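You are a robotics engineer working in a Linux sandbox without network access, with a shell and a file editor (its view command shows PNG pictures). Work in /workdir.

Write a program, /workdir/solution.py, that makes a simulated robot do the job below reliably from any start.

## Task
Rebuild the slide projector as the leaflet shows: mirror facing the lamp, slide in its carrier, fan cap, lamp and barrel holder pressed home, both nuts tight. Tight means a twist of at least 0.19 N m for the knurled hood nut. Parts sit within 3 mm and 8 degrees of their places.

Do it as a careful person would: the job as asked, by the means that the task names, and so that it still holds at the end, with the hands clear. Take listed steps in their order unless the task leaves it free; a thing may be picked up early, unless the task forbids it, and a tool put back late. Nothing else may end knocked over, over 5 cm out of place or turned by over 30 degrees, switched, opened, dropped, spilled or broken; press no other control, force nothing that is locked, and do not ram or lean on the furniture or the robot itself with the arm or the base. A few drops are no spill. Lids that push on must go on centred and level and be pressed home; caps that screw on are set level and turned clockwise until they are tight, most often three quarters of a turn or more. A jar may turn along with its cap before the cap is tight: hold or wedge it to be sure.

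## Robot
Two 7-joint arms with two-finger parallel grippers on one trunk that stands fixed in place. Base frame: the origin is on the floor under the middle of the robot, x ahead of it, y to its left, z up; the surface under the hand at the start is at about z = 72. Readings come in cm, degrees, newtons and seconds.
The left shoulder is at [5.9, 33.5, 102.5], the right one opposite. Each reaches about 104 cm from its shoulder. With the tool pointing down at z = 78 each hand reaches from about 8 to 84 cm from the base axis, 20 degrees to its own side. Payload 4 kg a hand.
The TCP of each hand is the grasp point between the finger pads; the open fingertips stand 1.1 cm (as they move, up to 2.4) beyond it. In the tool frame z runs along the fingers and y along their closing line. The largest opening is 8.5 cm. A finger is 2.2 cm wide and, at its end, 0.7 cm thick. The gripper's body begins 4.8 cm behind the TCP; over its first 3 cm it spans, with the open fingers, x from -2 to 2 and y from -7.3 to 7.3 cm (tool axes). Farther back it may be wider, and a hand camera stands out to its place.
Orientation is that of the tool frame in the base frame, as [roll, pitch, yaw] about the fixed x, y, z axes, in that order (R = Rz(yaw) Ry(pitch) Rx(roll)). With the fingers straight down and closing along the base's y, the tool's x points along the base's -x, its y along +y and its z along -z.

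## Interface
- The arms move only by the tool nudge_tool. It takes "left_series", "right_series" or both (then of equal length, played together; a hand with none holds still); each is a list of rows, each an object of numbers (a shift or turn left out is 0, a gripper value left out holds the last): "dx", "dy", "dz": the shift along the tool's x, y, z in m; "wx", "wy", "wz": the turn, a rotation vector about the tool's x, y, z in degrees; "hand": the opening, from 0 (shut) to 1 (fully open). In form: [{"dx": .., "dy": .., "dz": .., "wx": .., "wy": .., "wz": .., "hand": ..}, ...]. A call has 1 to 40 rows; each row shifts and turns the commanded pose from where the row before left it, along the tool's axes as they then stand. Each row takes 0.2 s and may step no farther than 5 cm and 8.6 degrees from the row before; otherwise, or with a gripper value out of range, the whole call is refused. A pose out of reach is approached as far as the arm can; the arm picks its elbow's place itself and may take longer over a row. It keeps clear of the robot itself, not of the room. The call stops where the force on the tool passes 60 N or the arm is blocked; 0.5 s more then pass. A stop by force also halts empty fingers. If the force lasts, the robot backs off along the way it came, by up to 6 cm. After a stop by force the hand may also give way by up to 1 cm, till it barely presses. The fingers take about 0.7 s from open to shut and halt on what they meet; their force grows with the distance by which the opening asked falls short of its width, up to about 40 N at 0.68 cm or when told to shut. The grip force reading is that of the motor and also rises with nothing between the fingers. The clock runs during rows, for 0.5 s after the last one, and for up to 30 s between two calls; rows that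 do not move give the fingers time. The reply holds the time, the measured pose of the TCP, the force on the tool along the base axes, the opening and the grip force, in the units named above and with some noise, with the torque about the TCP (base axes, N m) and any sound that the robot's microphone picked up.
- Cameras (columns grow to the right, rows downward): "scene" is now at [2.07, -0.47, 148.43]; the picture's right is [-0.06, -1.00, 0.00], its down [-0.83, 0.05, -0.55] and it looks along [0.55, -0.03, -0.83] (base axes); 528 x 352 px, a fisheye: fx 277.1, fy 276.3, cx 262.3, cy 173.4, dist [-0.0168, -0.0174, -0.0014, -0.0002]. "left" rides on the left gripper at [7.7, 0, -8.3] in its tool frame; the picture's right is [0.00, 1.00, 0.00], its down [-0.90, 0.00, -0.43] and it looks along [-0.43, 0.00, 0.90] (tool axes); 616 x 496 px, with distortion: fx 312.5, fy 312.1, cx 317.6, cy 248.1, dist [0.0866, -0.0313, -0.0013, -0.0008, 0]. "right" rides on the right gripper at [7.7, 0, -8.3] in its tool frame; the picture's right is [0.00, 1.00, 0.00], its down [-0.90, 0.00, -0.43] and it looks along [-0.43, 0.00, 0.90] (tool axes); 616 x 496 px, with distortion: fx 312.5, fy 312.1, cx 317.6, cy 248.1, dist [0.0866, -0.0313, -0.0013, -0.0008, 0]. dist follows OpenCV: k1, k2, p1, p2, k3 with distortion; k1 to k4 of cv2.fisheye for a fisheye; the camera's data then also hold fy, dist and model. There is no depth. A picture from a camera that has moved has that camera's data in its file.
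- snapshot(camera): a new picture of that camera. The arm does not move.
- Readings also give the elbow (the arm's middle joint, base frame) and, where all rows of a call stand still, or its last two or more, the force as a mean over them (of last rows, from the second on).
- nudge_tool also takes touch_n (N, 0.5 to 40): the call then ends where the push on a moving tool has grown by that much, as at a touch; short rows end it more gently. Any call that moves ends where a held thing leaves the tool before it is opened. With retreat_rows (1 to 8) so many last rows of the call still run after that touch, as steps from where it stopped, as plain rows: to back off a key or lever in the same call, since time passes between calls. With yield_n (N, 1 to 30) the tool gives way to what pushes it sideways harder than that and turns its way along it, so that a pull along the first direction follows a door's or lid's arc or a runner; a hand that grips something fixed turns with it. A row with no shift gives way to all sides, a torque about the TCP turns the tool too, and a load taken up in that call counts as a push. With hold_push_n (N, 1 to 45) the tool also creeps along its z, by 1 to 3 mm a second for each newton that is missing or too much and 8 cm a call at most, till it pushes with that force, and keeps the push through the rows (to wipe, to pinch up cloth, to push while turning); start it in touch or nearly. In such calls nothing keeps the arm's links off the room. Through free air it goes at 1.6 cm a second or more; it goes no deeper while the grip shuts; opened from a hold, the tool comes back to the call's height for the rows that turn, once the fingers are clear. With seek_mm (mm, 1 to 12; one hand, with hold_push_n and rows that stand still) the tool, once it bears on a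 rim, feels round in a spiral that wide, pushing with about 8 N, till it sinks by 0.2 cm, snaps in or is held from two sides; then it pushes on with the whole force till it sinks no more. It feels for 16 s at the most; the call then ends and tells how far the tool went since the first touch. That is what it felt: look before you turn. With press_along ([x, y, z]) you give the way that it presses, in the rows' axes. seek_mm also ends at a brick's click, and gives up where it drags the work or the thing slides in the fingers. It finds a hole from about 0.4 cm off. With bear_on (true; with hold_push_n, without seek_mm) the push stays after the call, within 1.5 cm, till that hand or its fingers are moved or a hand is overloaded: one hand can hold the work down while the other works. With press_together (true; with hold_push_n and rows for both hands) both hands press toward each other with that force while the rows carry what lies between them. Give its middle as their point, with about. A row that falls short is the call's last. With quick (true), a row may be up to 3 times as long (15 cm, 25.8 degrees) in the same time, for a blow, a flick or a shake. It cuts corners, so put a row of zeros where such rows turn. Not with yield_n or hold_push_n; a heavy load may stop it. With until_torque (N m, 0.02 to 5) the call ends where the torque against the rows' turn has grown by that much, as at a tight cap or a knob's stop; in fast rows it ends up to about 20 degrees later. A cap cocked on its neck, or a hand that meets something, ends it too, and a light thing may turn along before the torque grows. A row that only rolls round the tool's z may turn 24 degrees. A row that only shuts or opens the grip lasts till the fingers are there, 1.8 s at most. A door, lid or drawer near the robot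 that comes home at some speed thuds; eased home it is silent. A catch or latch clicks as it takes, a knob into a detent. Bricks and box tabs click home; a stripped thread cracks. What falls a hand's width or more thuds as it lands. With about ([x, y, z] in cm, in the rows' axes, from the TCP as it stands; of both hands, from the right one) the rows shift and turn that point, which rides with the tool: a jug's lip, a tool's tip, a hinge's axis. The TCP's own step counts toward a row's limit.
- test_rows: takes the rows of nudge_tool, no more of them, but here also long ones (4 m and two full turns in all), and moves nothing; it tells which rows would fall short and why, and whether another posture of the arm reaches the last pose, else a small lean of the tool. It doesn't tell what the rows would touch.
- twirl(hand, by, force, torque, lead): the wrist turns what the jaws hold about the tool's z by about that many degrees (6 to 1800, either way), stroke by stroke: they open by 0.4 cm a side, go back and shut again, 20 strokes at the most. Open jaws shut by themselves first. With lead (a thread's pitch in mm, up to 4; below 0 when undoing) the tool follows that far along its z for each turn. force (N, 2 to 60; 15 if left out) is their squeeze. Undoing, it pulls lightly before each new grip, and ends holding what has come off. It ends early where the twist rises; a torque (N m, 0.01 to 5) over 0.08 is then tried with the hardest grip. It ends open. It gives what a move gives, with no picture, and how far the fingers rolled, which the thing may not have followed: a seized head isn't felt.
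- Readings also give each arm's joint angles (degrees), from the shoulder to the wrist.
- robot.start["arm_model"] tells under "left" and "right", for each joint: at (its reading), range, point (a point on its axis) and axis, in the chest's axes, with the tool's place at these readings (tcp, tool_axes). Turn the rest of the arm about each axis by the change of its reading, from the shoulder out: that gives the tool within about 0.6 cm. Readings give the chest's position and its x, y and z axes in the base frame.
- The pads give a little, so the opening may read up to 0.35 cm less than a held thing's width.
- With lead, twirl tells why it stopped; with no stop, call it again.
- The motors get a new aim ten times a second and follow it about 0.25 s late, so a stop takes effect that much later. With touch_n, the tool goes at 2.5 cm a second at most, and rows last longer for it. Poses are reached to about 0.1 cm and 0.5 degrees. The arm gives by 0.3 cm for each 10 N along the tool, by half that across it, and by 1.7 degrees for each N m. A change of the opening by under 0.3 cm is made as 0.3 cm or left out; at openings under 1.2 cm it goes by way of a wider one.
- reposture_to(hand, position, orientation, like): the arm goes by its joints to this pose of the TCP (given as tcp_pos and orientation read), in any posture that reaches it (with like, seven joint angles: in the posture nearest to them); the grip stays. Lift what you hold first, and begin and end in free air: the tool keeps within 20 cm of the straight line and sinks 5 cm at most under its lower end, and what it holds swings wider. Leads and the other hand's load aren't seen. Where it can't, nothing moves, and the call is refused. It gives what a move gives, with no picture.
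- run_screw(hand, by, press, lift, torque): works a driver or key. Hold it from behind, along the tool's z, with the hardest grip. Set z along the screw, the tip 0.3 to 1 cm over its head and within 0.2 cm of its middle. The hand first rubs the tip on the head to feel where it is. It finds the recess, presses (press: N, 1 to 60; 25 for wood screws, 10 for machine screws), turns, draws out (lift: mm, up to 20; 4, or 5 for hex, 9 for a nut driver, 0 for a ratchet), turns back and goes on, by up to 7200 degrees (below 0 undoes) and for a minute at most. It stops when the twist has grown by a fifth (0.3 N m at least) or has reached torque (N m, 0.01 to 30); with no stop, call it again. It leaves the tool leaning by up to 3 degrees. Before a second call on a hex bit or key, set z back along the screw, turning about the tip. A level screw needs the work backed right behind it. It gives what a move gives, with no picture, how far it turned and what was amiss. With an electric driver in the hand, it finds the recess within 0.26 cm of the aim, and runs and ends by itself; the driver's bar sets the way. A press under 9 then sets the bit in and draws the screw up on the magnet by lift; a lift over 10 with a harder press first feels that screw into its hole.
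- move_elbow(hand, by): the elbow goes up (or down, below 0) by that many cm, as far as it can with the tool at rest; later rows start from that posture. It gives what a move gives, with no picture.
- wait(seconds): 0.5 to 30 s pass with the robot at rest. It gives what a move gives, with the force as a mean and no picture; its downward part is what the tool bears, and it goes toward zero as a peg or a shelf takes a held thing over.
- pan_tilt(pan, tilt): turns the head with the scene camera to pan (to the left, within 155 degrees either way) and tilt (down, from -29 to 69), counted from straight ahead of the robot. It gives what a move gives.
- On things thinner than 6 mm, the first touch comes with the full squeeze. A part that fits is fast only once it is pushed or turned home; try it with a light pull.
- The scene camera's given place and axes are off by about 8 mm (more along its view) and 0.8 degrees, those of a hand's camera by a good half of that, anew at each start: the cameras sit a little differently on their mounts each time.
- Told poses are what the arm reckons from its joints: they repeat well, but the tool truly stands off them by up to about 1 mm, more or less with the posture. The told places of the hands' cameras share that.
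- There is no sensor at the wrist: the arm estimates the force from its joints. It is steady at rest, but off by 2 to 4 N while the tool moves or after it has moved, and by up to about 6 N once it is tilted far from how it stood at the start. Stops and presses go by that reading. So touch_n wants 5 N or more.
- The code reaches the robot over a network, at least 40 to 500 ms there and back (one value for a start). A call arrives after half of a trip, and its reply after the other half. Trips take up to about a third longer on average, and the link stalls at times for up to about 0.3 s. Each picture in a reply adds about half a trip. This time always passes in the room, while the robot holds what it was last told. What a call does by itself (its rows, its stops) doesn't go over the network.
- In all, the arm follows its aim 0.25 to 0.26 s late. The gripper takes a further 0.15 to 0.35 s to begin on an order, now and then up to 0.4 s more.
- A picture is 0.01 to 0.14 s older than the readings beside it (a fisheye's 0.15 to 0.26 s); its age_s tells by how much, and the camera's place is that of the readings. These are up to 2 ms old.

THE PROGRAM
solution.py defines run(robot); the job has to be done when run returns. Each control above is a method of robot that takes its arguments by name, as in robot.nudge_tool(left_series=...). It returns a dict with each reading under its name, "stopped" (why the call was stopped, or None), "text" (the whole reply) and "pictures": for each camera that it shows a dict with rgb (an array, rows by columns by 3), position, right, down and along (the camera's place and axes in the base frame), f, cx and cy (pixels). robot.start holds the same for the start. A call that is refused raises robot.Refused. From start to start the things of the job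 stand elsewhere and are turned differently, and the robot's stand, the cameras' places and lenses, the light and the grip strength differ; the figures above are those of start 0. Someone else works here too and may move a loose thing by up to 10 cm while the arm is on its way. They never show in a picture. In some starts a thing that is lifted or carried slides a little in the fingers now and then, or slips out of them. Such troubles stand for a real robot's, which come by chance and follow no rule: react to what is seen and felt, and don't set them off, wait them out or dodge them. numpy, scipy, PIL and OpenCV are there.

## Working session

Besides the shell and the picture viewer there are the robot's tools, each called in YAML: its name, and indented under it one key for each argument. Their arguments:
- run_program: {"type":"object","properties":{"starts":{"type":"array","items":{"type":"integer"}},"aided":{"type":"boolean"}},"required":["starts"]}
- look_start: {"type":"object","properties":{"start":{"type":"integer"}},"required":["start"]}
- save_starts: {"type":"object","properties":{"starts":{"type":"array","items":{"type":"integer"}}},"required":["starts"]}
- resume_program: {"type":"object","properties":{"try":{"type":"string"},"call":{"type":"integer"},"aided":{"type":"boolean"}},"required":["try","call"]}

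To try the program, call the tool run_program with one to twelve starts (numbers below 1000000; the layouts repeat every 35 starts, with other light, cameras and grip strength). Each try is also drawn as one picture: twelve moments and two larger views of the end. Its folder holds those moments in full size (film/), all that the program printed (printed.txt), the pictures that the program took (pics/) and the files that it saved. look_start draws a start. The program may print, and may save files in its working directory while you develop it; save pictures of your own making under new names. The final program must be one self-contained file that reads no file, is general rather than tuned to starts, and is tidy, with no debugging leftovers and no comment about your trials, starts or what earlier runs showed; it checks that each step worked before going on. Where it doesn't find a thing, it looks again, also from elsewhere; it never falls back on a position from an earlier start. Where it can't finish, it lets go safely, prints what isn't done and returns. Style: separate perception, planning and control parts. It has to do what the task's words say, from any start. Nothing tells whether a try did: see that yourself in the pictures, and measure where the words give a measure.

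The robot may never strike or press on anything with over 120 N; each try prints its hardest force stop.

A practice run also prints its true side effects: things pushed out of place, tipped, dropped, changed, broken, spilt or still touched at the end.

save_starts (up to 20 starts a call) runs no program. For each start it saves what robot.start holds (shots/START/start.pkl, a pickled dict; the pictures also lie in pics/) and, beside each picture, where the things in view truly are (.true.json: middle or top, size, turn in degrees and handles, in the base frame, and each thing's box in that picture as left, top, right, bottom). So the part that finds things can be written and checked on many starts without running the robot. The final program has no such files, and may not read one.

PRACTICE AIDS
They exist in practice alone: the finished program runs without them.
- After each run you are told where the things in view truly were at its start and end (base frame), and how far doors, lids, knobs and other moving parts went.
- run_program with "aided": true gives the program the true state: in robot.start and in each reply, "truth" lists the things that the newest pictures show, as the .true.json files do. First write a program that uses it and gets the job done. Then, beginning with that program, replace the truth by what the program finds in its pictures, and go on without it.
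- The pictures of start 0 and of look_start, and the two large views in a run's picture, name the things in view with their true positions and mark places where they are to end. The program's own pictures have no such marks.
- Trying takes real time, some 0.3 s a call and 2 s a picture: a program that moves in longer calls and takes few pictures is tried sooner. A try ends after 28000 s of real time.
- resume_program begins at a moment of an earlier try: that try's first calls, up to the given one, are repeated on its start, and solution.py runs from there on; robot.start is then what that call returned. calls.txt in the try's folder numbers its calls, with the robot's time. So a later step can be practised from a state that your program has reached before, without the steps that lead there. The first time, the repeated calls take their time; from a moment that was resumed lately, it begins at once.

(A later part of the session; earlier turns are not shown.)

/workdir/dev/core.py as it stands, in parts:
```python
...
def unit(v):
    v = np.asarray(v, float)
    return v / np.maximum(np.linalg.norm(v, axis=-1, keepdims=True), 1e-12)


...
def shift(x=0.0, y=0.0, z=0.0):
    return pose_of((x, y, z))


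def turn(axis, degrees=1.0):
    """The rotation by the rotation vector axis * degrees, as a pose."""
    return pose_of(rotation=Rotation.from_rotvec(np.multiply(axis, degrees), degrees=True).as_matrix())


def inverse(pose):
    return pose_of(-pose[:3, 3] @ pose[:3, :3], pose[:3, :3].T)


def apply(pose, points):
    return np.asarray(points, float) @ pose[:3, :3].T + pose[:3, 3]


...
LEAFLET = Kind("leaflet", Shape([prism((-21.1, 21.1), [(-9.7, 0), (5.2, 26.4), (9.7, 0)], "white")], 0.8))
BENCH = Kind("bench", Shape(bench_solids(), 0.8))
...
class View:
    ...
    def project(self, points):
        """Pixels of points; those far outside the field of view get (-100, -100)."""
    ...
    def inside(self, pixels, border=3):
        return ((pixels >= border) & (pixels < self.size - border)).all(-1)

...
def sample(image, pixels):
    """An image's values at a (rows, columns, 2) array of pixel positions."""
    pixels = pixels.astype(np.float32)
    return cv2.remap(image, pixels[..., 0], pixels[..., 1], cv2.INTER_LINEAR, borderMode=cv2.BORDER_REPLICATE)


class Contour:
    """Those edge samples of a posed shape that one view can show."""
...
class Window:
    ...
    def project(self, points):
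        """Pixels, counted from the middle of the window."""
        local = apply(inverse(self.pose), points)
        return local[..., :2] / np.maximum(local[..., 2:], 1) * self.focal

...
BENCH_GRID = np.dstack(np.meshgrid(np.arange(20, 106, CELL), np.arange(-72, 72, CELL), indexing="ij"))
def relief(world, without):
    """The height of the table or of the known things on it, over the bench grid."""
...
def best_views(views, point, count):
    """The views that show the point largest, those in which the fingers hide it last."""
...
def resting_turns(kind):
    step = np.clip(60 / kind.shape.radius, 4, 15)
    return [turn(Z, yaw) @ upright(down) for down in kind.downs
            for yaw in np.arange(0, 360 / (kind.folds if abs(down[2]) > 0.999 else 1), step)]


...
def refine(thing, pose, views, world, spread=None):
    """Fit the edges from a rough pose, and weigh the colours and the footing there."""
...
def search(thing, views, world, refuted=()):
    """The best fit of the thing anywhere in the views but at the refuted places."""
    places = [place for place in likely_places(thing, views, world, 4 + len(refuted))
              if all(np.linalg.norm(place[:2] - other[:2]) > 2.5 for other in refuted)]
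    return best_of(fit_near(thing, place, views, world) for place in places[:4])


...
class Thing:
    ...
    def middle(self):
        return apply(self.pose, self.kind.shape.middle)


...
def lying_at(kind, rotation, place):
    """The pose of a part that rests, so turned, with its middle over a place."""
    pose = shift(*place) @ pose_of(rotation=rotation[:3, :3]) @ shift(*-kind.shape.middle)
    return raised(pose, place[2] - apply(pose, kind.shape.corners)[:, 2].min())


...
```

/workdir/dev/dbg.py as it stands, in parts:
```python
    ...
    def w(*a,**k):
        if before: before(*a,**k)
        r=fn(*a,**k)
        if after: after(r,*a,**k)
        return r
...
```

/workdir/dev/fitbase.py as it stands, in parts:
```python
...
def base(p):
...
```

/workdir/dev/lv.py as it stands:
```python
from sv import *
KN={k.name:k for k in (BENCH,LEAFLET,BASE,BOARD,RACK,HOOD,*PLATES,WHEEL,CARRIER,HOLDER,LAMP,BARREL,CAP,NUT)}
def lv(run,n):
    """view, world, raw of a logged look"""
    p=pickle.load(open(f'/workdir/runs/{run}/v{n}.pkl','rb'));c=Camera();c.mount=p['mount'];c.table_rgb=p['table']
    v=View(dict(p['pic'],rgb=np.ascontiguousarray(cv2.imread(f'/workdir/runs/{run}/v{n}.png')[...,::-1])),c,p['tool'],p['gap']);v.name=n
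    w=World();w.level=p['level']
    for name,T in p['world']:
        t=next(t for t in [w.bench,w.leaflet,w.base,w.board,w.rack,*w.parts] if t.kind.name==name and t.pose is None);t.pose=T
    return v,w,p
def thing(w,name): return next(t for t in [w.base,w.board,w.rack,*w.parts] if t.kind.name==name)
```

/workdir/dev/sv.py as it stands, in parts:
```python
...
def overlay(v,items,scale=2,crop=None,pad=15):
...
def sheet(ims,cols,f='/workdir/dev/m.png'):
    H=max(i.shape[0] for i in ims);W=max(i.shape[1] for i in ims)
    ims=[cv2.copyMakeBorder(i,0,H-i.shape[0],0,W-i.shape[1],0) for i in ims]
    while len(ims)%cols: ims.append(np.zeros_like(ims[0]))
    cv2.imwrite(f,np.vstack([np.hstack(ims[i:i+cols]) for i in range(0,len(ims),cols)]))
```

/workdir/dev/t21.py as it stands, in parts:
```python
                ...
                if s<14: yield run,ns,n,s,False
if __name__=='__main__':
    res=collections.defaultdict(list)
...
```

```bash
cd /workdir; for r in 037_start7:steel 037_start12:mirror 037_start31:fan.cap; do run=${r%:*}; p=${r#*:}; echo "## $run"; grep -v "repost\|nudge_ .*F \[" runs/$run/log.txt | awk "/MISCHIEF drop $p/{f=1} f" | cut -c1-150 | head -42; done
```

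```text
## 037_start7
[490 1036] MISCHIEF drop steel-framed lens [ 9.2  6.8 11.1]
[492 1040] !! SETBACK the steel-framed lens is not in the fingers
[492 1040]  - clear_hand
[494 1043] == steel-framed lens real 674
[501 1057]   refine [498, 501] sup 0.09 seen 1237 col -0.78 ft 0.9 m 0.00 [-0.16 -0.14  0.01  0.1   0.93 -4.44]
[501 1057]   near sup 0.00 seen 0 col 0.00 ft 1.0 m 0.00 None
[501 1057]   leaning steel-framed lens sup 0.00 seen 0 col 0.00 ft 1.0 m 0.00
[501 1057]  rack steel-framed lens sup 0.41 seen 44 col -0.13 ft 1.0 m 0.06
[501 1057]   near sup 0.00 seen 0 col 0.22 ft 1.0 m 0.00 [ 52.02  21.03  72.36 -11.77  89.44  11.77]
[501 1057]   near sup 0.21 seen 394 col 0.55 ft 1.0 m 0.19 [ 70.81 -18.05  76.06  -2.85   4.18 -99.14]
[501 1057]   near sup 0.94 seen 38 col 0.19 ft 1.0 m 0.25 [ 54.13  36.13  75.77  -0.75  -0.87 103.28]
[501 1057]   near sup 0.37 seen 130 col -0.09 ft 1.0 m 0.10 [55.43 15.58 79.45 -0.64 -1.1  -0.05]
[501 1057]  search steel-framed lens sup 0.94 seen 38 col 0.19 ft 1.0 m 0.25 [ 54.13  36.13  75.77  -0.75  -0.87 103.28]
[526 1101]  rack steel-framed lens sup 0.17 seen 832 col -0.76 ft 1.0 m 0.00
[526 1101]  search steel-framed lens sup 0.36 seen 628 col 0.83 ft 1.0 m 0.36 [ 82.29 -18.61  74.5   -4.56  -3.77  86.28]
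[533 1128]   refine [530, 533] sup 0.30 seen 780 col 0.81 ft 0.9 m 0.29 [-0.17  0.03 -0.17  0.06 -0.8   0.41]
[533 1128]   near sup 0.33 seen 797 col 0.75 ft 1.0 m 0.33 [ 81.68 -18.55  74.28  -2.16  -1.7   88.56]
[533 1128]   leaning steel-framed lens sup 0.45 seen 946 col 0.61 ft 0.9 m 0.44
[533 1128]  located steel-framed lens [ 80.37 -18.84  75.42  60.88  55.35  52.87] off goal [ 25.81 -21.77  -3.17] 159.4 
[533 1128]  plan True None
[533 1128]  aside steel-framed lens True None
[533 1128]  drag steel-framed lens ('lean 30 cam +0.5 hd 92', array([ 80.2, -20. ,  80.2]), array([-0.7, -3.9,  0. ]))
[540 1152] == steel-framed lens real 733
[548 1184]   refine [545, 548] sup 0.15 seen 968 col -0.70 ft 1.0 m 0.00 [  1.1    1.41  -0.46  26.39 -15.24   5.15]
[548 1184]   near sup 0.00 seen 0 col 0.00 ft 1.0 m 0.00 None
[548 1184]  rack steel-framed lens sup 0.00 seen 0 col 0.00 ft 1.0 m 0.00
[548 1184]   near sup 0.25 seen 841 col 0.64 ft 1.0 m 0.25 [ 82.39 -18.77  74.64  -2.53  -3.63  87.45]
[548 1184]   near sup 0.45 seen 100 col 0.59 ft 1.0 m 0.31 [ 64.69   8.55  72.44  58.97 -74.7   59.68]
[548 1184]   near sup 0.17 seen 664 col 0.60 ft 1.0 m 0.17 [ 87.2  -19.26  75.76   2.15  -2.83 124.84]
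[548 1184]   near sup 0.20 seen 302 col 0.45 ft 1.0 m 0.16 [  68.18  -44.01   74.53    4.31   -5.08 -107.34]
[548 1184]  search steel-framed lens sup 0.45 seen 100 col 0.59 ft 1.0 m 0.31 [ 64.69   8.55  72.44  58.97 -74.7   59.68]
[555 1202]   refine [552, 555] sup 0.05 seen 1301 col -0.84 ft 0.9 m 0.00 [ -0.02   0.25  -0.41   0.86  -2.34 -13.55]
[555 1202]   near sup 0.00 seen 0 col 0.00 ft 1.0 m 0.00 None
[555 1202]  rack steel-framed lens sup 0.00 seen 0 col 0.00 ft 1.0 m 0.00
[555 1202]   near sup 0.32 seen 79 col 0.49 ft 1.0 m 0.18 [ 61.7  -32.26  72.44  -0.53  89.52   0.54]
[555 1202]   near sup 0.26 seen 283 col 0.69 ft 0.9 m 0.22 [ 73.95 -10.13  72.43 -30.24  87.42  34.  ]
[555 1202]   near sup 0.11 seen 1013 col 0.04 ft 1.0 m 0.06 [74.4   4.56 74.42  1.93  5.75 25.69]
[555 1202]   near sup 0.26 seen 256 col 0.70 ft 0.9 m 0.21 [ 73.9  -10.16  72.39  64.84 -73.39  58.38]
[555 1202]  search steel-framed lens sup 0.26 seen 283 col 0.69 ft 0.9 m 0.22 [ 73.95 -10.13  72.43 -30.24  87.42  34.  ]
[581 1250]  rack steel-framed lens sup 0.17 seen 833 col -0.75 ft 1.0 m 0.00
[581 1250]  search steel-framed lens sup 0.36 seen 674 col 0.75 ft 1.0 m 0.37 [ 82.01 -18.56  74.35  -0.74  -0.07  90.08]
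[587 1274]   refine [584, 587] sup 0.32 seen 781 col 0.77 ft 1.0 m 0.33 [-0.08  0.01 -0.02 -0.09 -0.16 -0.1 ]
## 037_start12
[393 790] MISCHIEF drop mirror [-5.1  3.6 15. ]
[395 793] !! SETBACK the mirror is not in the fingers
[395 793]  - clear_hand
[397 796] == mirror real 544
[404 809]   refine [401, 404] sup 0.26 seen 950 col -0.66 ft 1.0 m 0.00 [ 0.1  -0.03  0.19  0.91 -5.81 -3.16]
[404 809]   near sup 0.00 seen 0 col 0.00 ft 1.0 m 0.00 None
[404 809]   leaning mirror sup 0.00 seen 0 col 0.00 ft 1.0 m 0.00
[404 809]  rack mirror sup 0.00 seen 0 col 0.00 ft 1.0 m 0.00
[404 809]   near sup 0.24 seen 90 col 0.40 ft 0.7 m 0.10 [ 84.91  31.13  72.49 -33.46  84.26  33.6 ]
[404 809]   near sup 0.35 seen 586 col 0.10 ft 0.9 m 0.17 [65.47 11.67 71.92 -2.94 88.02  6.4 ]
[404 809]   near sup 0.57 seen 242 col 0.11 ft 1.0 m 0.27 [ 69.58 -12.3   72.34  79.79 -66.95  81.72]
[404 809]   near sup 0.00 seen 0 col 0.00 ft 1.0 m 0.00 None
[404 809]  search mirror sup 0.57 seen 242 col 0.11 ft 1.0 m 0.27 [ 69.58 -12.3   72.34  79.79 -66.95  81.72]
[429 849]  rack mirror sup 0.00 seen 0 col 0.00 ft 1.0 m 0.00
[429 849]  search mirror sup 0.22 seen 201 col 0.34 ft 0.9 m 0.13 [ 91.41 -25.49  72.21  83.62  57.98 -83.07]
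[466 903]  rack mirror sup 0.00 seen 0 col 0.00 ft 1.0 m 0.00
[466 903]  search mirror sup 0.18 seen 231 col 0.53 ft 1.0 m 0.15 [ 93.42 -25.9   72.36   0.23  90.01  -0.24]
[467 910]   refine [] sup 0.00 seen 0 col 0.00 ft 1.0 m 0.00 [0. 0. 0. 0. 0. 0.]
[467 910]   near sup 0.00 seen 0 col 0.00 ft 1.0 m 0.00 None
[467 910]  rack mirror sup 0.00 seen 0 col 0.00 ft 1.0 m 0.00
[467 910]  search mirror sup 0.00 seen 0 col 0.00 ft 1.0 m 0.00 None
[467 910] !! SETBACK the mirror is not to be found
[467 910]  - clear_hand
[468 911] == mirror real 607
[493 944]  rack mirror sup 0.00 seen 0 col 0.00 ft 1.0 m 0.00
[493 944]  search mirror sup 0.25 seen 228 col 0.25 ft 0.9 m 0.13 [ 91.11 -25.97  72.41  83.56  58.49 -78.52]
[530 999]  rack mirror sup 0.00 seen 0 col 0.00 ft 1.0 m 0.00
[530 999]  search mirror sup 0.31 seen 212 col 0.48 ft 1.0 m 0.23 [ 94.45 -25.96  72.66   0.33  90.04   0.64]
[530 999]   refine [] sup 0.00 seen 0 col 0.00 ft 1.0 m 0.00 [0. 0. 0. 0. 0. 0.]
[530 999]   near sup 0.00 seen 0 col 0.00 ft 1.0 m 0.00 None
[530 999]  rack mirror sup 0.00 seen 0 col 0.00 ft 1.0 m 0.00
[530 999]  search mirror sup 0.00 seen 0 col 0.00 ft 1.0 m 0.00 None
[530 999] !! SETBACK the mirror is not to be found
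[530 999]  - clear_hand
[531 1004] == mirror real 661
[556 1039]  rack mirror sup 0.00 seen 0 col 0.00 ft 1.0 m 0.00
[556 1039]  search mirror sup 0.31 seen 167 col 0.37 ft 0.9 m 0.19 [ 91.62 -24.95  72.16 -56.67  77.04  54.69]
[557 1045]   refine [] sup 0.00 seen 0 col 0.00 ft 1.0 m 0.00 [0. 0. 0. 0. 0. 0.]
[557 1045]   near sup 0.00 seen 0 col 0.00 ft 1.0 m 0.00 None
[557 1045]  rack mirror sup 0.00 seen 0 col 0.00 ft 1.0 m 0.00
[557 1045]  search mirror sup 0.00 seen 0 col 0.00 ft 1.0 m 0.00 None
[594 1102]  rack mirror sup 0.00 seen 0 col 0.00 ft 1.0 m 0.00
## 037_start31
[99 213] MISCHIEF drop fan cap [-13.6  -3.6  15.4]
[101 216] !! SETBACK the fan cap is not in the fingers
[101 216]  - clear_hand
[103 219] == fan cap real 209
[111 235]   refine [107, 111] sup 0.29 seen 350 col -0.93 ft 1.0 m 0.00 [-0.02 -0.06 -0.44 -0.31 -1.62  0.01]
[111 235]   near sup 0.00 seen 0 col 0.00 ft 1.0 m 0.00 None
[111 235]   leaning fan cap sup 0.00 seen 0 col 0.00 ft 1.0 m 0.00
[111 235]   near sup 0.53 seen 254 col 0.06 ft 1.0 m 0.24 [57.64 17.34 72.38 -5.39  7.45  0.29]
[111 235]   near sup 0.00 seen 0 col 0.00 ft 1.0 m 0.00 None
[111 235]   near sup 0.00 seen 0 col 0.00 ft 1.0 m 0.00 None
[111 235]   near sup 0.68 seen 16 col 0.20 ft 1.0 m 0.10 [74.49  6.28 72.04  0.61  0.78  0.07]
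[111 235]  search fan cap sup 0.53 seen 254 col 0.06 ft 1.0 m 0.24 [57.64 17.34 72.38 -5.39  7.45  0.29]
[136 270]  search fan cap sup 0.75 seen 232 col 0.40 ft 1.0 m 0.54 [ 57.55  16.93  72.86 -57.2   72.29  60.28]
[145 298]   refine [140, 145] sup 0.71 seen 281 col 0.01 ft 1.0 m 0.30 [-0.01 -0.03  0.   -1.24  0.91 -4.33]
[145 298]   near sup 0.72 seen 280 col 0.01 ft 1.0 m 0.30 [ 57.54  16.89  72.86 -54.32  76.09  57.21]
[145 298]   leaning fan cap sup 0.70 seen 279 col 0.04 ft 1.0 m 0.31
[145 298]   near sup 0.00 seen 0 col 0.69 ft 1.0 m 0.00 [ 60.46  33.94  73.88  46.72  80.93 -46.72]
[145 298]   near sup 0.43 seen 97 col 0.24 ft 1.0 m 0.20 [59.31  3.76 76.38 -4.61 -0.86 -0.08]
[145 298]   near sup 0.59 seen 247 col 0.03 ft 1.0 m 0.25 [  55.87   24.56   74.95   73.65   47.03 -103.44]
[145 298]   near sup 0.34 seen 59 col 0.26 ft 1.0 m 0.13 [66.1  -7.99 72.84 -0.16 87.58  0.13]
[145 298]  search fan cap sup 0.59 seen 247 col 0.03 ft 1.0 m 0.25 [  55.87   24.56   74.95   73.65   47.03 -103.44]
[183 359]  search fan cap sup 0.47 seen 206 col 0.57 ft 1.0 m 0.39 [  83.31  -16.22   73.66 -144.36   10.14  105.23]
[190 379]   refine [187, 190] sup 0.29 seen 301 col -0.50 ft 1.0 m 0.00 [-0.36 -0.02 -0.03 -0.91 -5.36  1.28]
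[190 379]   near sup 0.65 seen 212 col 0.53 ft 0.8 m 0.39 [ 83.29 -15.94  72.85  73.1   68.82 -71.35]
[190 379]   leaning fan cap sup 0.48 seen 298 col 0.74 ft 0.9 m 0.41
[190 379]  contrast 0.05 [ 0. -0. -1.]
[190 379]  REVERSED
[190 379]   refine [187, 190] sup 0.76 seen 1290 col 0.51 ft 1.0 m 0.73 [ 0.02  0.07  0.12 -0.48 -0.55 -0.26]
[190 379]   near sup 0.75 seen 1333 col 0.50 ft 1.0 m 0.72 [  77.63  -12.42   73.76 -113.04   47.54   89.74]
[190 379]  located fan cap [ 83.71 -15.32  73.16 -27.46 -86.73  25.23] off goal [ 23.64 -27.12  -6.15] 90.0 
[190 379]  plan True ('right', np.float64(13.4), np.float64(1.6), 'lean 15 cam +0.3 hd -0', 'lean 75 cam -1.0 hd 165')
[190 379]  - grasp
[194 404]   refine [194] sup 0.49 seen 122 col 0.80 ft 0.8 m 0.30 [ 0.19 -0.05 -0.01 -0.    0.    0.3 ]
[197 410] !! SETBACK the fingers met something above the fan cap
[197 410]  - clear_hand
[198 412] == fan cap real 314
[207 433]   refine [203, 207] sup 0.64 seen 101 col -0.20 ft 0.6 m 0.08 [  0.42   0.24  -0.88  -0.46 -15.98   0.23]
[207 433]   near sup 0.45 seen 171 col 0.30 ft 0.6 m 0.16 [  84.16  -16.5    72.92 -132.57    8.3   116.39]
[207 433]   leaning fan cap sup 0.51 seen 152 col 0.52 ft 0.5 m 0.19
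[207 433]   near sup 0.40 seen 102 col 0.51 ft 0.7 m 0.18 [  84.3    -2.98   72.55 -118.76   16.38  118.79]
[207 433]   near sup 0.00 seen 0 col 0.00 ft 1.0 m 0.00 [ 74.99 -33.75  72.82 -11.77  89.44  11.77]
[207 433]   near sup 0.00 seen 0 col 0.00 ft 1.0 m 0.00 None
```

```bash
cd /workdir/dev; cat > t27.py <<'E'
from lv import *
def f_(f): return 'sup %.2f seen %d col %.2f ft %.1f m %.2f conv %s'%(f.support,f.seen,f.colours,f.footing,f.merit,f.convinces)
ims=[]
for run,lo,hi,name,mid,yaw in (('037_start7',498,526,'steel-framed lens',(65.9,-2.4,74.5),-90),('037_start12',401,429,'mirror',(66.0,6.5,74.5),-93)):
    ns=[n for n in range(lo,hi+1) if os.path.exists(f'/workdir/runs/{run}/v{n}.pkl')];print(ns)
    V=[lv(run,n)[0] for n in ns];w=lv(run,ns[1])[1];t=thing(w,name)
    T=shift(*mid)@turn(Z,yaw);print(apply(inverse(w.base.pose),mid))
    B=V[:2]+best_views(V[2:],np.array(mid),2)
    ims+=[overlay(v,[(t.kind.shape,T)],crop=300,pad=70) for v in B]
    print(f_(refine(t,T,V[:2],w)),'|',f_(refine(t,T,best_views(V[2:],np.array(mid),3),w)))
sheet(ims,4)
E
python3 t27.py
```

```text
[498, 501, 504, 507, 510, 513, 517, 520, 523, 526]
[ 9.28362398 11.31288355  2.4411848 ]
sup 0.74 seen 871 col 0.24 ft 0.4 m 0.22 conv False | sup 0.77 seen 484 col -0.02 ft 0.5 m 0.16 conv False
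[401, 404, 407, 410, 413, 416, 420, 423, 426, 429]
[-4.63492275 11.431012    2.43317344]
sup 0.82 seen 697 col 0.09 ft 1.0 m 0.45 conv True | sup 0.76 seen 555 col -0.05 ft 1.0 m 0.31 conv True
```

View /workdir/dev/m.png

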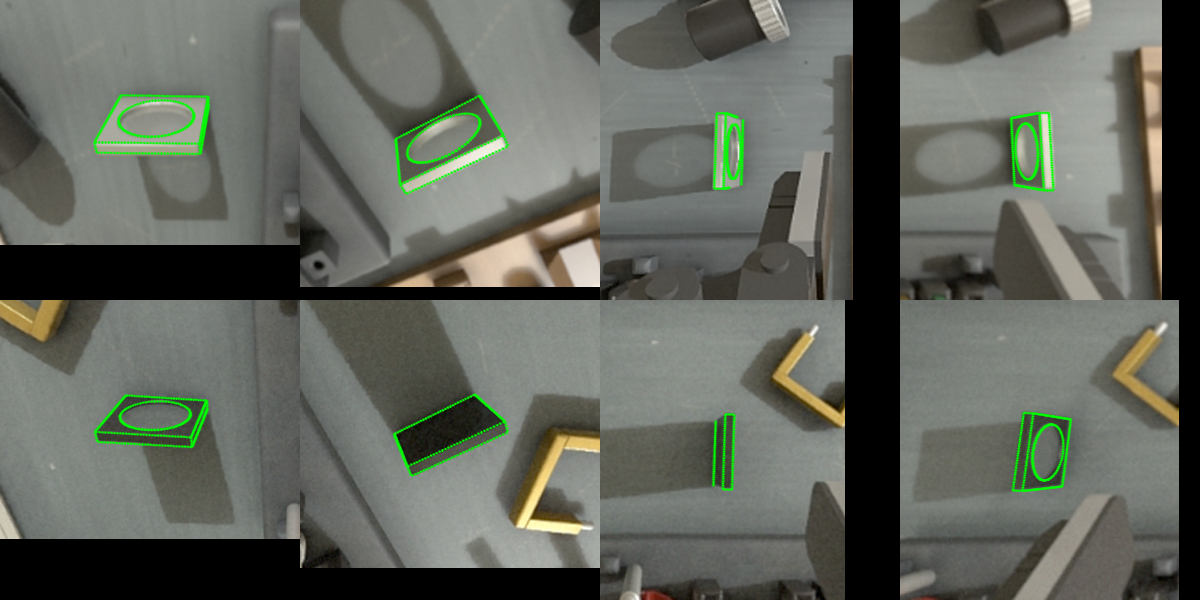

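```bash
cd /workdir; cat > dev/sups.py <<'E'
import glob,re,sys,collections
rows=[]
for pre in sys.argv[1:]:
  for f in sorted(glob.glob(f'/workdir/runs/{pre}*/log.txt')):
    cur=[];views=None
    for l in open(f):
        m=re.search(r'\]   (refine \[\d+, \d+\]|near|leaning .*?) sup ([\d.]+) seen (\d+) col ([-\d.]+) ft ([\d.]+) m ([\d.]+)',l)
        if re.search(r'(search|rack) .*sup|== ',l) and ' rack sup' not in l: cur=[]
        if m: cur.append((m.group(1)[:6],*map(float,m.groups()[1:])))
        m=re.search(r'located (.*?) \[.*off goal \[(.*?)\]',l)
        if m and cur:
            own=cur[:1]
            for c in cur[1:]:
                if c[0]=='refine': break
                own.append(c)
            off=sum(abs(float(x)) for x in m.group(2).split())
            b=max(own,key=lambda c:c[-1]); rows.append((b[1],m.group(1),b,f.split('/')[-2],l.split(']')[0],off));cur=[]
rows=[r for r in rows if r[-1]>1 and r[1] not in ()]
rows.sort();print(len(rows))
for r in rows[:45]: print(r[1:5])
E
python3 dev/sups.py 029 030 032 033 034 035 036 037
```

```text
736
('steel-framed lens', ('leanin', 0.42, 961.0, 0.65, 1.0, 0.43), '037_start7', '[686 1524')
('steel-framed lens', ('leanin', 0.45, 946.0, 0.61, 0.9, 0.44), '037_start7', '[533 1128')
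('steel-framed lens', ('leanin', 0.45, 1024.0, 0.79, 0.9, 0.4), '037_start7', '[785 1840')
('steel-framed lens', ('near', 0.45, 884.0, 0.48, 1.0, 0.41), '037_start7', '[1318 3147')
('steel-framed lens', ('leanin', 0.46, 947.0, 0.61, 1.0, 0.47), '037_start7', '[751 1709')
('steel-framed lens', ('leanin', 0.46, 1025.0, 0.79, 1.0, 0.47), '037_start7', '[1237 2887')
('steel-framed lens', ('leanin', 0.47, 874.0, 0.9, 1.0, 0.49), '037_start7', '[772 1798')
('steel-framed lens', ('leanin', 0.47, 943.0, 0.81, 1.0, 0.48), '037_start7', '[1266 2977')
('steel-framed lens', ('near', 0.47, 881.0, 0.45, 1.0, 0.4), '037_start7', '[1116 2562')
('fan cap', ('leanin', 0.48, 298.0, 0.74, 0.9, 0.41), '037_start31', '[190 379')
('steel-framed lens', ('leanin', 0.49, 899.0, 0.66, 1.0, 0.5), '037_start7', '[1077 2455')
('steel-framed lens', ('leanin', 0.5, 945.0, 0.7, 1.0, 0.51), '037_start7', '[1185 2738')
('steel-framed lens', ('leanin', 0.51, 495.0, 0.72, 0.9, 0.47), '037_start7', '[1062 2410')
('steel-framed lens', ('leanin', 0.51, 856.0, 0.68, 0.8, 0.4), '037_start7', '[1252 2934')
('mirror', ('near', 0.54, 755.0, 0.64, 1.0, 0.55), '034_start3', '[415 806')
('steel-framed lens', ('near', 0.54, 799.0, 0.75, 1.0, 0.55), '037_start7', '[1280 3031')
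('fan cap', ('near', 0.56, 428.0, 0.76, 1.0, 0.54), '034_start22', '[236 507')
('lamp', ('near', 0.56, 719.0, 0.41, 1.0, 0.47), '035_start13', '[188 428')
('fan cap', ('refine', 0.57, 425.0, 0.7, 1.0, 0.55), '029_start140', '[87 191')
('lamp', ('refine', 0.57, 1003.0, 0.63, 1.0, 0.59), '035_start1', '[207 508')
('steel-framed lens', ('leanin', 0.57, 765.0, 0.8, 0.9, 0.54), '037_start7', '[799 1899')
('fan cap', ('near', 0.58, 384.0, 0.62, 1.0, 0.55), '037_start22', '[116 258')
('lamp', ('refine', 0.58, 1018.0, 0.65, 1.0, 0.61), '035_start31', '[191 389')
('fan cap', ('refine', 0.59, 266.0, 0.49, 1.0, 0.48), '037_start2', '[268 508')
('fan cap', ('refine', 0.59, 438.0, 0.32, 1.0, 0.43), '037_start7', '[92 234')
('lamp', ('refine', 0.59, 1002.0, 0.62, 1.0, 0.61), '037_start12', '[308 617')
('steel-framed lens', ('leanin', 0.59, 560.0, 0.8, 0.8, 0.44), '037_start7', '[1302 3100')
('fan cap', ('refine', 0.6, 421.0, 0.61, 1.0, 0.58), '030_start151', '[93 240')
('fan cap', ('refine', 0.6, 436.0, 0.73, 1.0, 0.58), '030_start155', '[87 191')
('steel-framed lens', ('leanin', 0.6, 578.0, 0.82, 0.8, 0.51), '037_start7', '[1100 2516')
('fan cap', ('near', 0.61, 216.0, 0.55, 1.0, 0.5), '037_start2', '[400 795')
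('fan cap', ('refine', 0.62, 265.0, 0.36, 1.0, 0.43), '037_start2', '[508 1002')
('slide carrier', ('refine', 0.62, 1646.0, 0.34, 1.0, 0.5), '036_start165', '[483 1259')
('fan cap', ('near', 0.63, 345.0, 0.63, 1.0, 0.59), '029_start144', '[91 229')
('fan cap', ('near', 0.63, 378.0, 0.6, 1.0, 0.59), '030_start158', '[92 214')
('fan cap', ('refine', 0.63, 389.0, 0.74, 1.0, 0.6), '035_start19', '[87 187')
('fan cap', ('refine', 0.63, 429.0, 0.68, 1.0, 0.6), '029_start138', '[93 239')
('hood', ('near', 0.63, 2722.0, 0.78, 1.0, 0.68), '029_start136', '[369 711')
('lens barrel', ('refine', 0.63, 1328.0, 0.68, 1.0, 0.67), '030_start155', '[736 1691')
('fan cap', ('near', 0.64, 280.0, 0.4, 1.0, 0.47), '037_start2', '[515 1047')
('fan cap', ('near', 0.64, 355.0, 0.7, 1.0, 0.6), '036_start159', '[87 232')
('fan cap', ('refine', 0.64, 421.0, 0.67, 1.0, 0.62), '036_start163', '[113 246')
('fan cap', ('refine', 0.64, 442.0, 0.7, 1.0, 0.62), '036_start162', '[97 228')
('lamp', ('near', 0.64, 1049.0, 0.6, 1.0, 0.67), '030_start152', '[135 285')
('lens barrel', ('near', 0.64, 1106.0, 0.61, 1.0, 0.66), '030_start151', '[561 1647')
```

```bash
cd /workdir/dev; cat > t28.py <<'E'
from lv import *
ims=[]
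for run,ns in (('037_start7',(530,533)),('037_start31',(187,190))):
    for n in ns:
        v,w,p=lv(run,n)
        ims.append(overlay(v,[(LEAFLET.shape,w.leaflet.pose),(BENCH.shape,w.bench.pose)],scale=1))
    print((inverse(w.base.pose)@w.leaflet.pose).round(2))
sheet(ims,2)
E
python3 t28.py; grep "located steel" ../runs/037_start7/log.txt | cut -c1-100
```

```text
[[ 1.   -0.    0.    3.37]
 [ 0.    1.    0.   33.54]
 [-0.   -0.    1.   -0.06]
 [ 0.    0.    0.    1.  ]]
[[ 1.    0.03  0.   -1.91]
 [-0.03  1.   -0.   33.58]
 [-0.    0.    1.   -0.02]
 [ 0.    0.    0.    1.  ]]
[477 1014]  located steel-framed lens [  53.79   32.12   75.78    0.      0.   -100.93] off goal [-0
[533 1128]  located steel-framed lens [ 80.37 -18.84  75.42  60.88  55.35  52.87] off goal [ 25.81 -
[686 1524]  located steel-framed lens [  80.85  -18.91   75.83  -34.67   28.13 -106.52] off goal [ 2
[751 1709]  located steel-framed lens [ 80.39 -18.84  75.34  60.22  54.96  53.11] off goal [ 25.83 -
[772 1798]  located steel-framed lens [ 80.79 -18.61  75.3  123.73  98.11  10.44] off goal [ 26.23 -
[785 1840]  located steel-framed lens [ 82.33 -19.    75.66 124.32 108.56   8.91] off goal [ 27.77 -
[799 1899]  located steel-framed lens [ 86.08 -19.27  74.69  78.44 -56.46 -81.95] off goal [ 31.52 -
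[1062 2410]  located steel-framed lens [ 87.33 -18.79  75.57 -97.64  97.3  -29.41] off goal [ 32.77 
[1077 2455]  located steel-framed lens [  83.91  -19.02   75.43 -103.71 -115.6    23.1 ] off goal [ 
[1100 2516]  located steel-framed lens [ 85.91 -18.19  75.43 -19.58  24.57 -65.96] off goal [ 31.34 
[1116 2562]  located steel-framed lens [ 83.21 -18.58  74.66  -5.28   1.64  84.74] off goal [ 28.65 
[1185 2738]  located steel-framed lens [  83.25  -18.74   74.75 -129.46  125.06    0.  ] off goal [ 
[1237 2887]  located steel-framed lens [ 85.3  -18.46  75.31 -19.67 -14.86  86.73] off goal [ 30.74 
[1252 2934]  located steel-framed lens [ 84.45 -18.79  76.31 -24.61 -16.06  85.57] off goal [ 29.89 
[1266 2977]  located steel-framed lens [ 86.72 -18.09  77.11 -30.7   30.18 -83.59] off goal [ 32.16 
[1280 3031]  located steel-framed lens [ 84.06 -18.74  74.54   0.     0.   -85.4 ] off goal [ 29.5  
[1302 3100]  located steel-framed lens [ 85.83 -18.11  75.43 -19.27  24.55 -65.53] off goal [ 31.27 
[1318 3147]  located steel-framed lens [ 83.21 -18.58  74.67  -5.82   2.1   85.08] off goal [ 28.65 
```

View /workdir/dev/m.png

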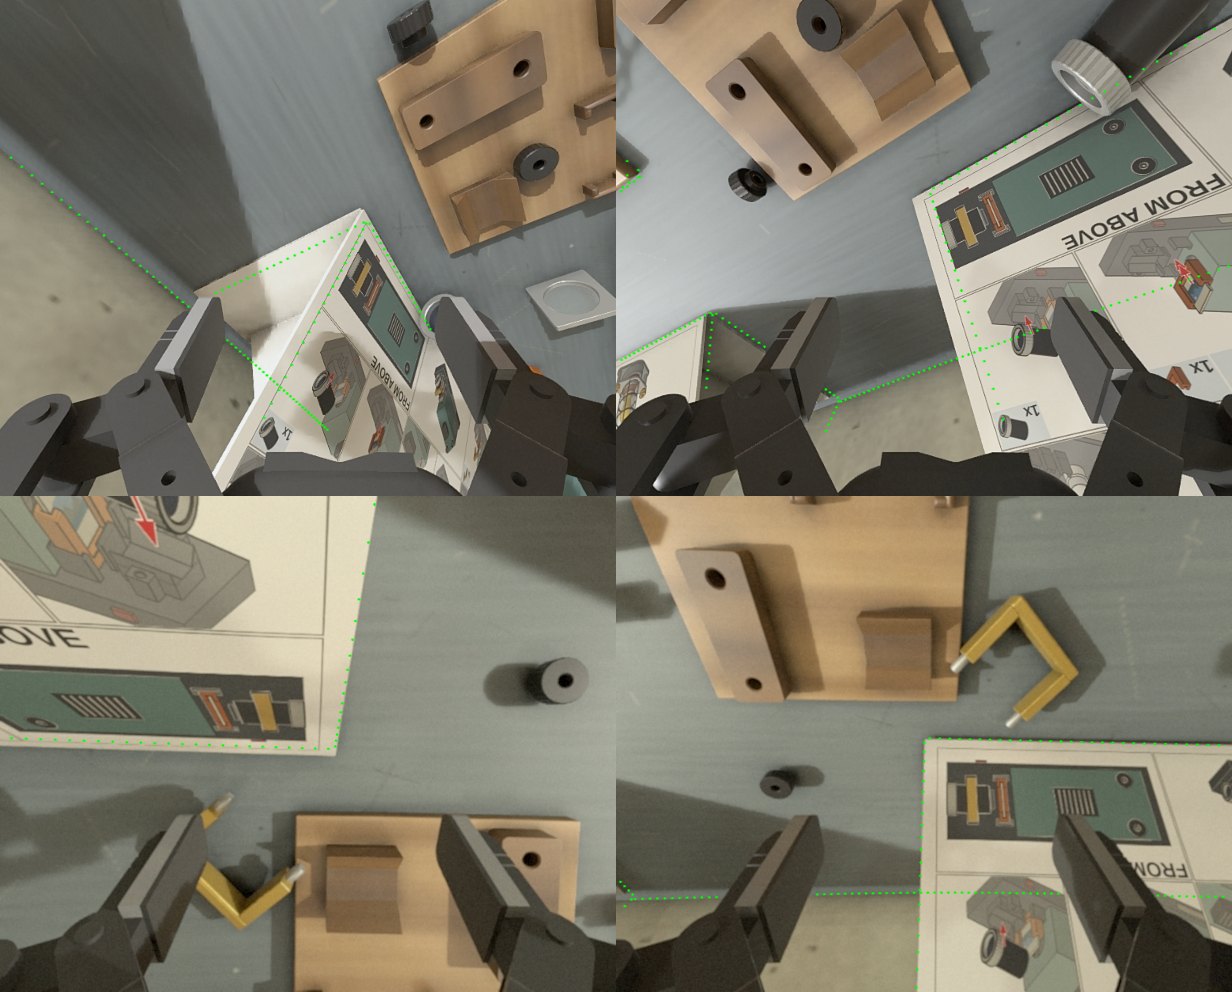

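```bash
cd /workdir/dev; cat > t29.py <<'E'
from lv import *
import re
def f_(f): return 'sup %.2f seen %d col %.2f ft %.1f m %.2f conv %s'%(f.support,f.seen,f.colours,f.footing,f.merit,f.convinces)
def edge_field(view):
    grey = view.tone.mean(2)
    slope = cv2.Sobel(grey, -1, 1, 0, scale=1 / 8) + 1j * cv2.Sobel(grey, -1, 0, 1, scale=1 / 8)
    field = slope ** 2 / (abs(slope) ** 2 + 16)
    return cv2.GaussianBlur(np.float32(np.dstack([field.real, field.imag])), (0, 0), 2.5)
def search_by_edges(thing, place, views, world, R=11, N=40):
    shape=thing.kind.shape
    ground = np.dstack([BENCH_GRID, relief(world, [thing])])
    ground = ground[(np.linalg.norm(BENCH_GRID - place[:2], axis=2) < R) & (ground[..., 2] < world.level+0.1)]
    place=np.r_[place[:2],world.level]
    fields=[edge_field(v) for v in views];found=[]
    for rotation in resting_turns(thing.kind):
        pose=lying_at(thing.kind,rotation,place);score=0
        for view,field in zip(views,fields):
            c=Contour(view,shape,pose,[]);k=len(c.points)//40+1
            if not len(c.points): continue
            pts=apply(pose,c.points[::k]);along=unit(view.project(pts+0.01*c.tangents[::k]@pose[:3,:3].T)-view.project(pts))@(1,1j)
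            px=view.project(pts+(ground-place)[:,None])
            val=sample(field,px)@(1,1j)
            score=score+(-(val*np.conj(along**2)).real*view.inside(px)).mean(1)
        if np.ndim(score): found.append((score.max(),shift(*(ground[score.argmax()]-place))@pose))
    found.sort(key=lambda e:-e[0])
    fits=[refine(thing,p,views,world) for s,p in found[:N]]
    b=max(range(len(fits)),key=lambda k:(fits[k].convinces,fits[k].merit))
    return fits[b],b
if __name__=='__main__':
  for pre in sys.argv[1:]:
    for f in sorted(glob.glob(f'/workdir/runs/{pre}*/log.txt')):
        run=f.split('/')[-2];L=open(f).read().split('\n')
        for i,l in enumerate(L):
            m=re.search(r'MISCHIEF drop (.*) \[',l)
            if not m: continue
            name=m.group(1);r=next((x for x in L[i:] if 'refine [' in x),None);loc=next((x for x in L[i:] if 'located '+name in x),None)
            ns=[int(x) for x in re.search(r'refine \[(.*?)\]',r).group(1).split(',') if x.strip()]
            if len(ns)<2: continue
            V=[lv(run,n)[0] for n in ns];w=lv(run,ns[1])[1];t=[q for q in w.parts if q.kind.name==name and q.pose is not None]
            t=min(t,key=lambda q:np.linalg.norm(V[0].project(q.middle)-V[0].centre))
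            for q in w.parts:
                if q.pose is not None and q is not t and (abs(apply(inverse(w.base.pose),q.middle)[:2])<(15,5.6)).all(): q.carrier=w.base
            t0=time.time();fit,b=search_by_edges(t,t.middle,V,w)
            print(run,name,ns,'guess',t.middle.round(1),'|',f_(fit),b,fit.pose[:3,3].round(1),'%.0fs'%(time.time()-t0),'| then',loc and loc.split(']')[0]+' '+' '.join(loc.split('[')[2].split()[:3]),flush=True)
E
python3 t29.py 037
```

```text
037_start1 mirror [256, 259] guess [56.6 10.5 84.5] | sup 0.50 seen 379 col -0.72 ft 0.2 m 0.00 conv False 0 [53.5 14.2 73.2] 3s | then [265 556 37.25 15.65 72.28
037_start1 steel-framed lens [402, 405] guess [61.1  3.2 80.5] | sup 0.21 seen 808 col -0.30 ft 1.0 m 0.04 conv False 35 [67.6 -5.4 74.5] 2s | then [500 970 59.82 1.3 77.54
037_start1 hood nut [680, 685] guess [69.4 24.2 72.8] | sup 0.69 seen 513 col 0.53 ft 1.0 m 0.64 conv True 0 [69.5 24.2 72. ] 2s | then [685 1375 69.47 24.22 71.97
037_start1 slide carrier [818, 821] guess [55.4  4.5 85.1] | sup 0.01 seen 74 col -0.36 ft 0.4 m 0.00 conv False 15 [68.2  4.6 75.1] 2s | then [821 1985 55.44 4.54 82.91
037_start1 slide [879, 882] guess [52.8  6.4 85.5] | sup 0.86 seen 730 col 0.83 ft 1.0 m 0.87 conv True 8 [50.   3.6 72.1] 2s | then [890 2129 50.02 3.61 72.17
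037_start12 fan cap [107, 112] guess [56.1  6.3 78.6] | sup 0.10 seen 70 col -0.74 ft 1.0 m 0.00 conv False 0 [58.1 16.9 72.8] 1s | then [120 265 66.27 -5.27 72.84
037_start12 mirror [401, 404] guess [58.2  7.  80.6] | sup 0.83 seen 732 col 0.08 ft 1.0 m 0.45 conv True 6 [66.   6.5 74.5] 2s | then None
037_start17 lamp [212, 215] guess [59.3 -7.7 79.6] | sup 0.76 seen 739 col 0.64 ft 1.0 m 0.77 conv True 1 [64.2 -8.  73.2] 3s | then [221 527 64.17 -8.01 73.19
037_start17 brass-framed lens [356, 359] guess [48.4 -6.2 77.8] | sup 0.83 seen 1040 col 0.48 ft 1.0 m 0.77 conv True 7 [42.6 -6.  74.5] 2s | then [365 843 42.56 -6.04 74.52
037_start17 hood nut [531, 534] guess [52.2  4.6 85.1] | sup 0.48 seen 138 col -0.14 ft 1.0 m 0.12 conv False 5 [45.4  8.7 73.4] 2s | then [534 1156 52.18 4.57 82.82
037_start17 slide carrier [640, 643] guess [48.9 -4.  85.2] | sup 0.83 seen 956 col 0.48 ft 1.0 m 0.77 conv True 0 [40.9  2.  72.7] 3s | then [651 1760 40.91 2.06 72.68
037_start2 fan wheel [72, 75] guess [63.3 -4.8 79.4] | sup 0.22 seen 808 col -0.17 ft 1.0 m 0.07 conv False 3 [74.8 -3.7 74.3] 2s | then [81 178 76.45 -5.32 72.05
037_start2 fan cap [141, 146] guess [61.9 -0.4 78.7] | sup 0.17 seen 132 col -0.79 ft 1.0 m 0.00 conv False 0 [64.1  8.9 72.8] 1s | then [255 443 62.35 -0.2 75.78
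037_start22 steel-framed lens [350, 353] guess [ 52.6 -16.9  77.7] | sup 0.83 seen 1026 col -0.03 ft 1.0 m 0.37 conv True 0 [ 49.3 -17.1  74.5] 3s | then [385 771 49.31 -17.05 74.5
037_start22 slide [603, 606] guess [ 60.7 -18.4  80.2] | sup 0.38 seen 569 col -0.39 ft 1.0 m 0.04 conv False 16 [ 68.4 -26.2  74.6] 3s | then [613 1562 35.94 -16. 72.17
037_start22 barrel holder [735, 738] guess [ 67.6 -21.   78. ] | sup 0.35 seen 656 col -0.29 ft 0.8 m 0.05 conv False 22 [ 77.2 -26.1  72.7] 3s | then [744 1813 79.98 -27.17 73.94
037_start24 lamp [185, 188] guess [58.  -3.7 81.3] | sup 0.73 seen 658 col 0.57 ft 1.0 m 0.72 conv True 0 [64.5 -9.7 73.2] 3s | then [194 405 64.41 -9.64 73.2
037_start24 steel-framed lens [377, 380] guess [46.9 -8.9 77.8] | sup 0.85 seen 961 col 0.10 ft 1.0 m 0.48 conv True 3 [40.7 -8.9 74.5] 3s | then [386 737 40.64 -8.85 74.54
037_start24 hood nut [481, 484] guess [54.4  7.3 83.8] | sup 0.31 seen 253 col -0.11 ft 1.0 m 0.10 conv False 11 [58.7 15.1 72.6] 2s | then [484 914 54.47 7.21 82.93
037_start24 slide [625, 628] guess [ 58.5 -11.7  80.3] | sup 0.68 seen 793 col 0.47 ft 1.0 m 0.61 conv True 6 [ 67.  -10.9  74.6] 2s | then [634 1545 66.95 -10.98 74.53
037_start31 fan cap [107, 111] guess [55.8 15.4 77. ] | sup 0.81 seen 191 col 0.12 ft 1.0 m 0.38 conv False 4 [57.6 16.9 73. ] 1s | then [190 379 83.71 -15.32 73.16
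037_start7 lamp [160, 163] guess [60.7  8.1 78.3] | sup 0.52 seen 738 col 0.33 ft 1.0 m 0.40 conv False 26 [66.9  8.7 73. ] 3s | then [171 404 61.47 8.68 73.29
037_start7 green heat filter [432, 435] guess [47.7  3.5 78.6] | sup 0.78 seen 1004 col 0.42 ft 1.0 m 0.67 conv True 8 [43.3  3.6 74.6] 2s | then [441 933 43.35 3.56 74.58
037_start7 steel-framed lens [498, 501] guess [61.4 -2.4 78.1] | sup 0.31 seen 1045 col -0.42 ft 1.0 m 0.02 conv False 19 [65.3  2.9 72.2] 3s | then [533 1128 80.37 -18.84 75.42
```

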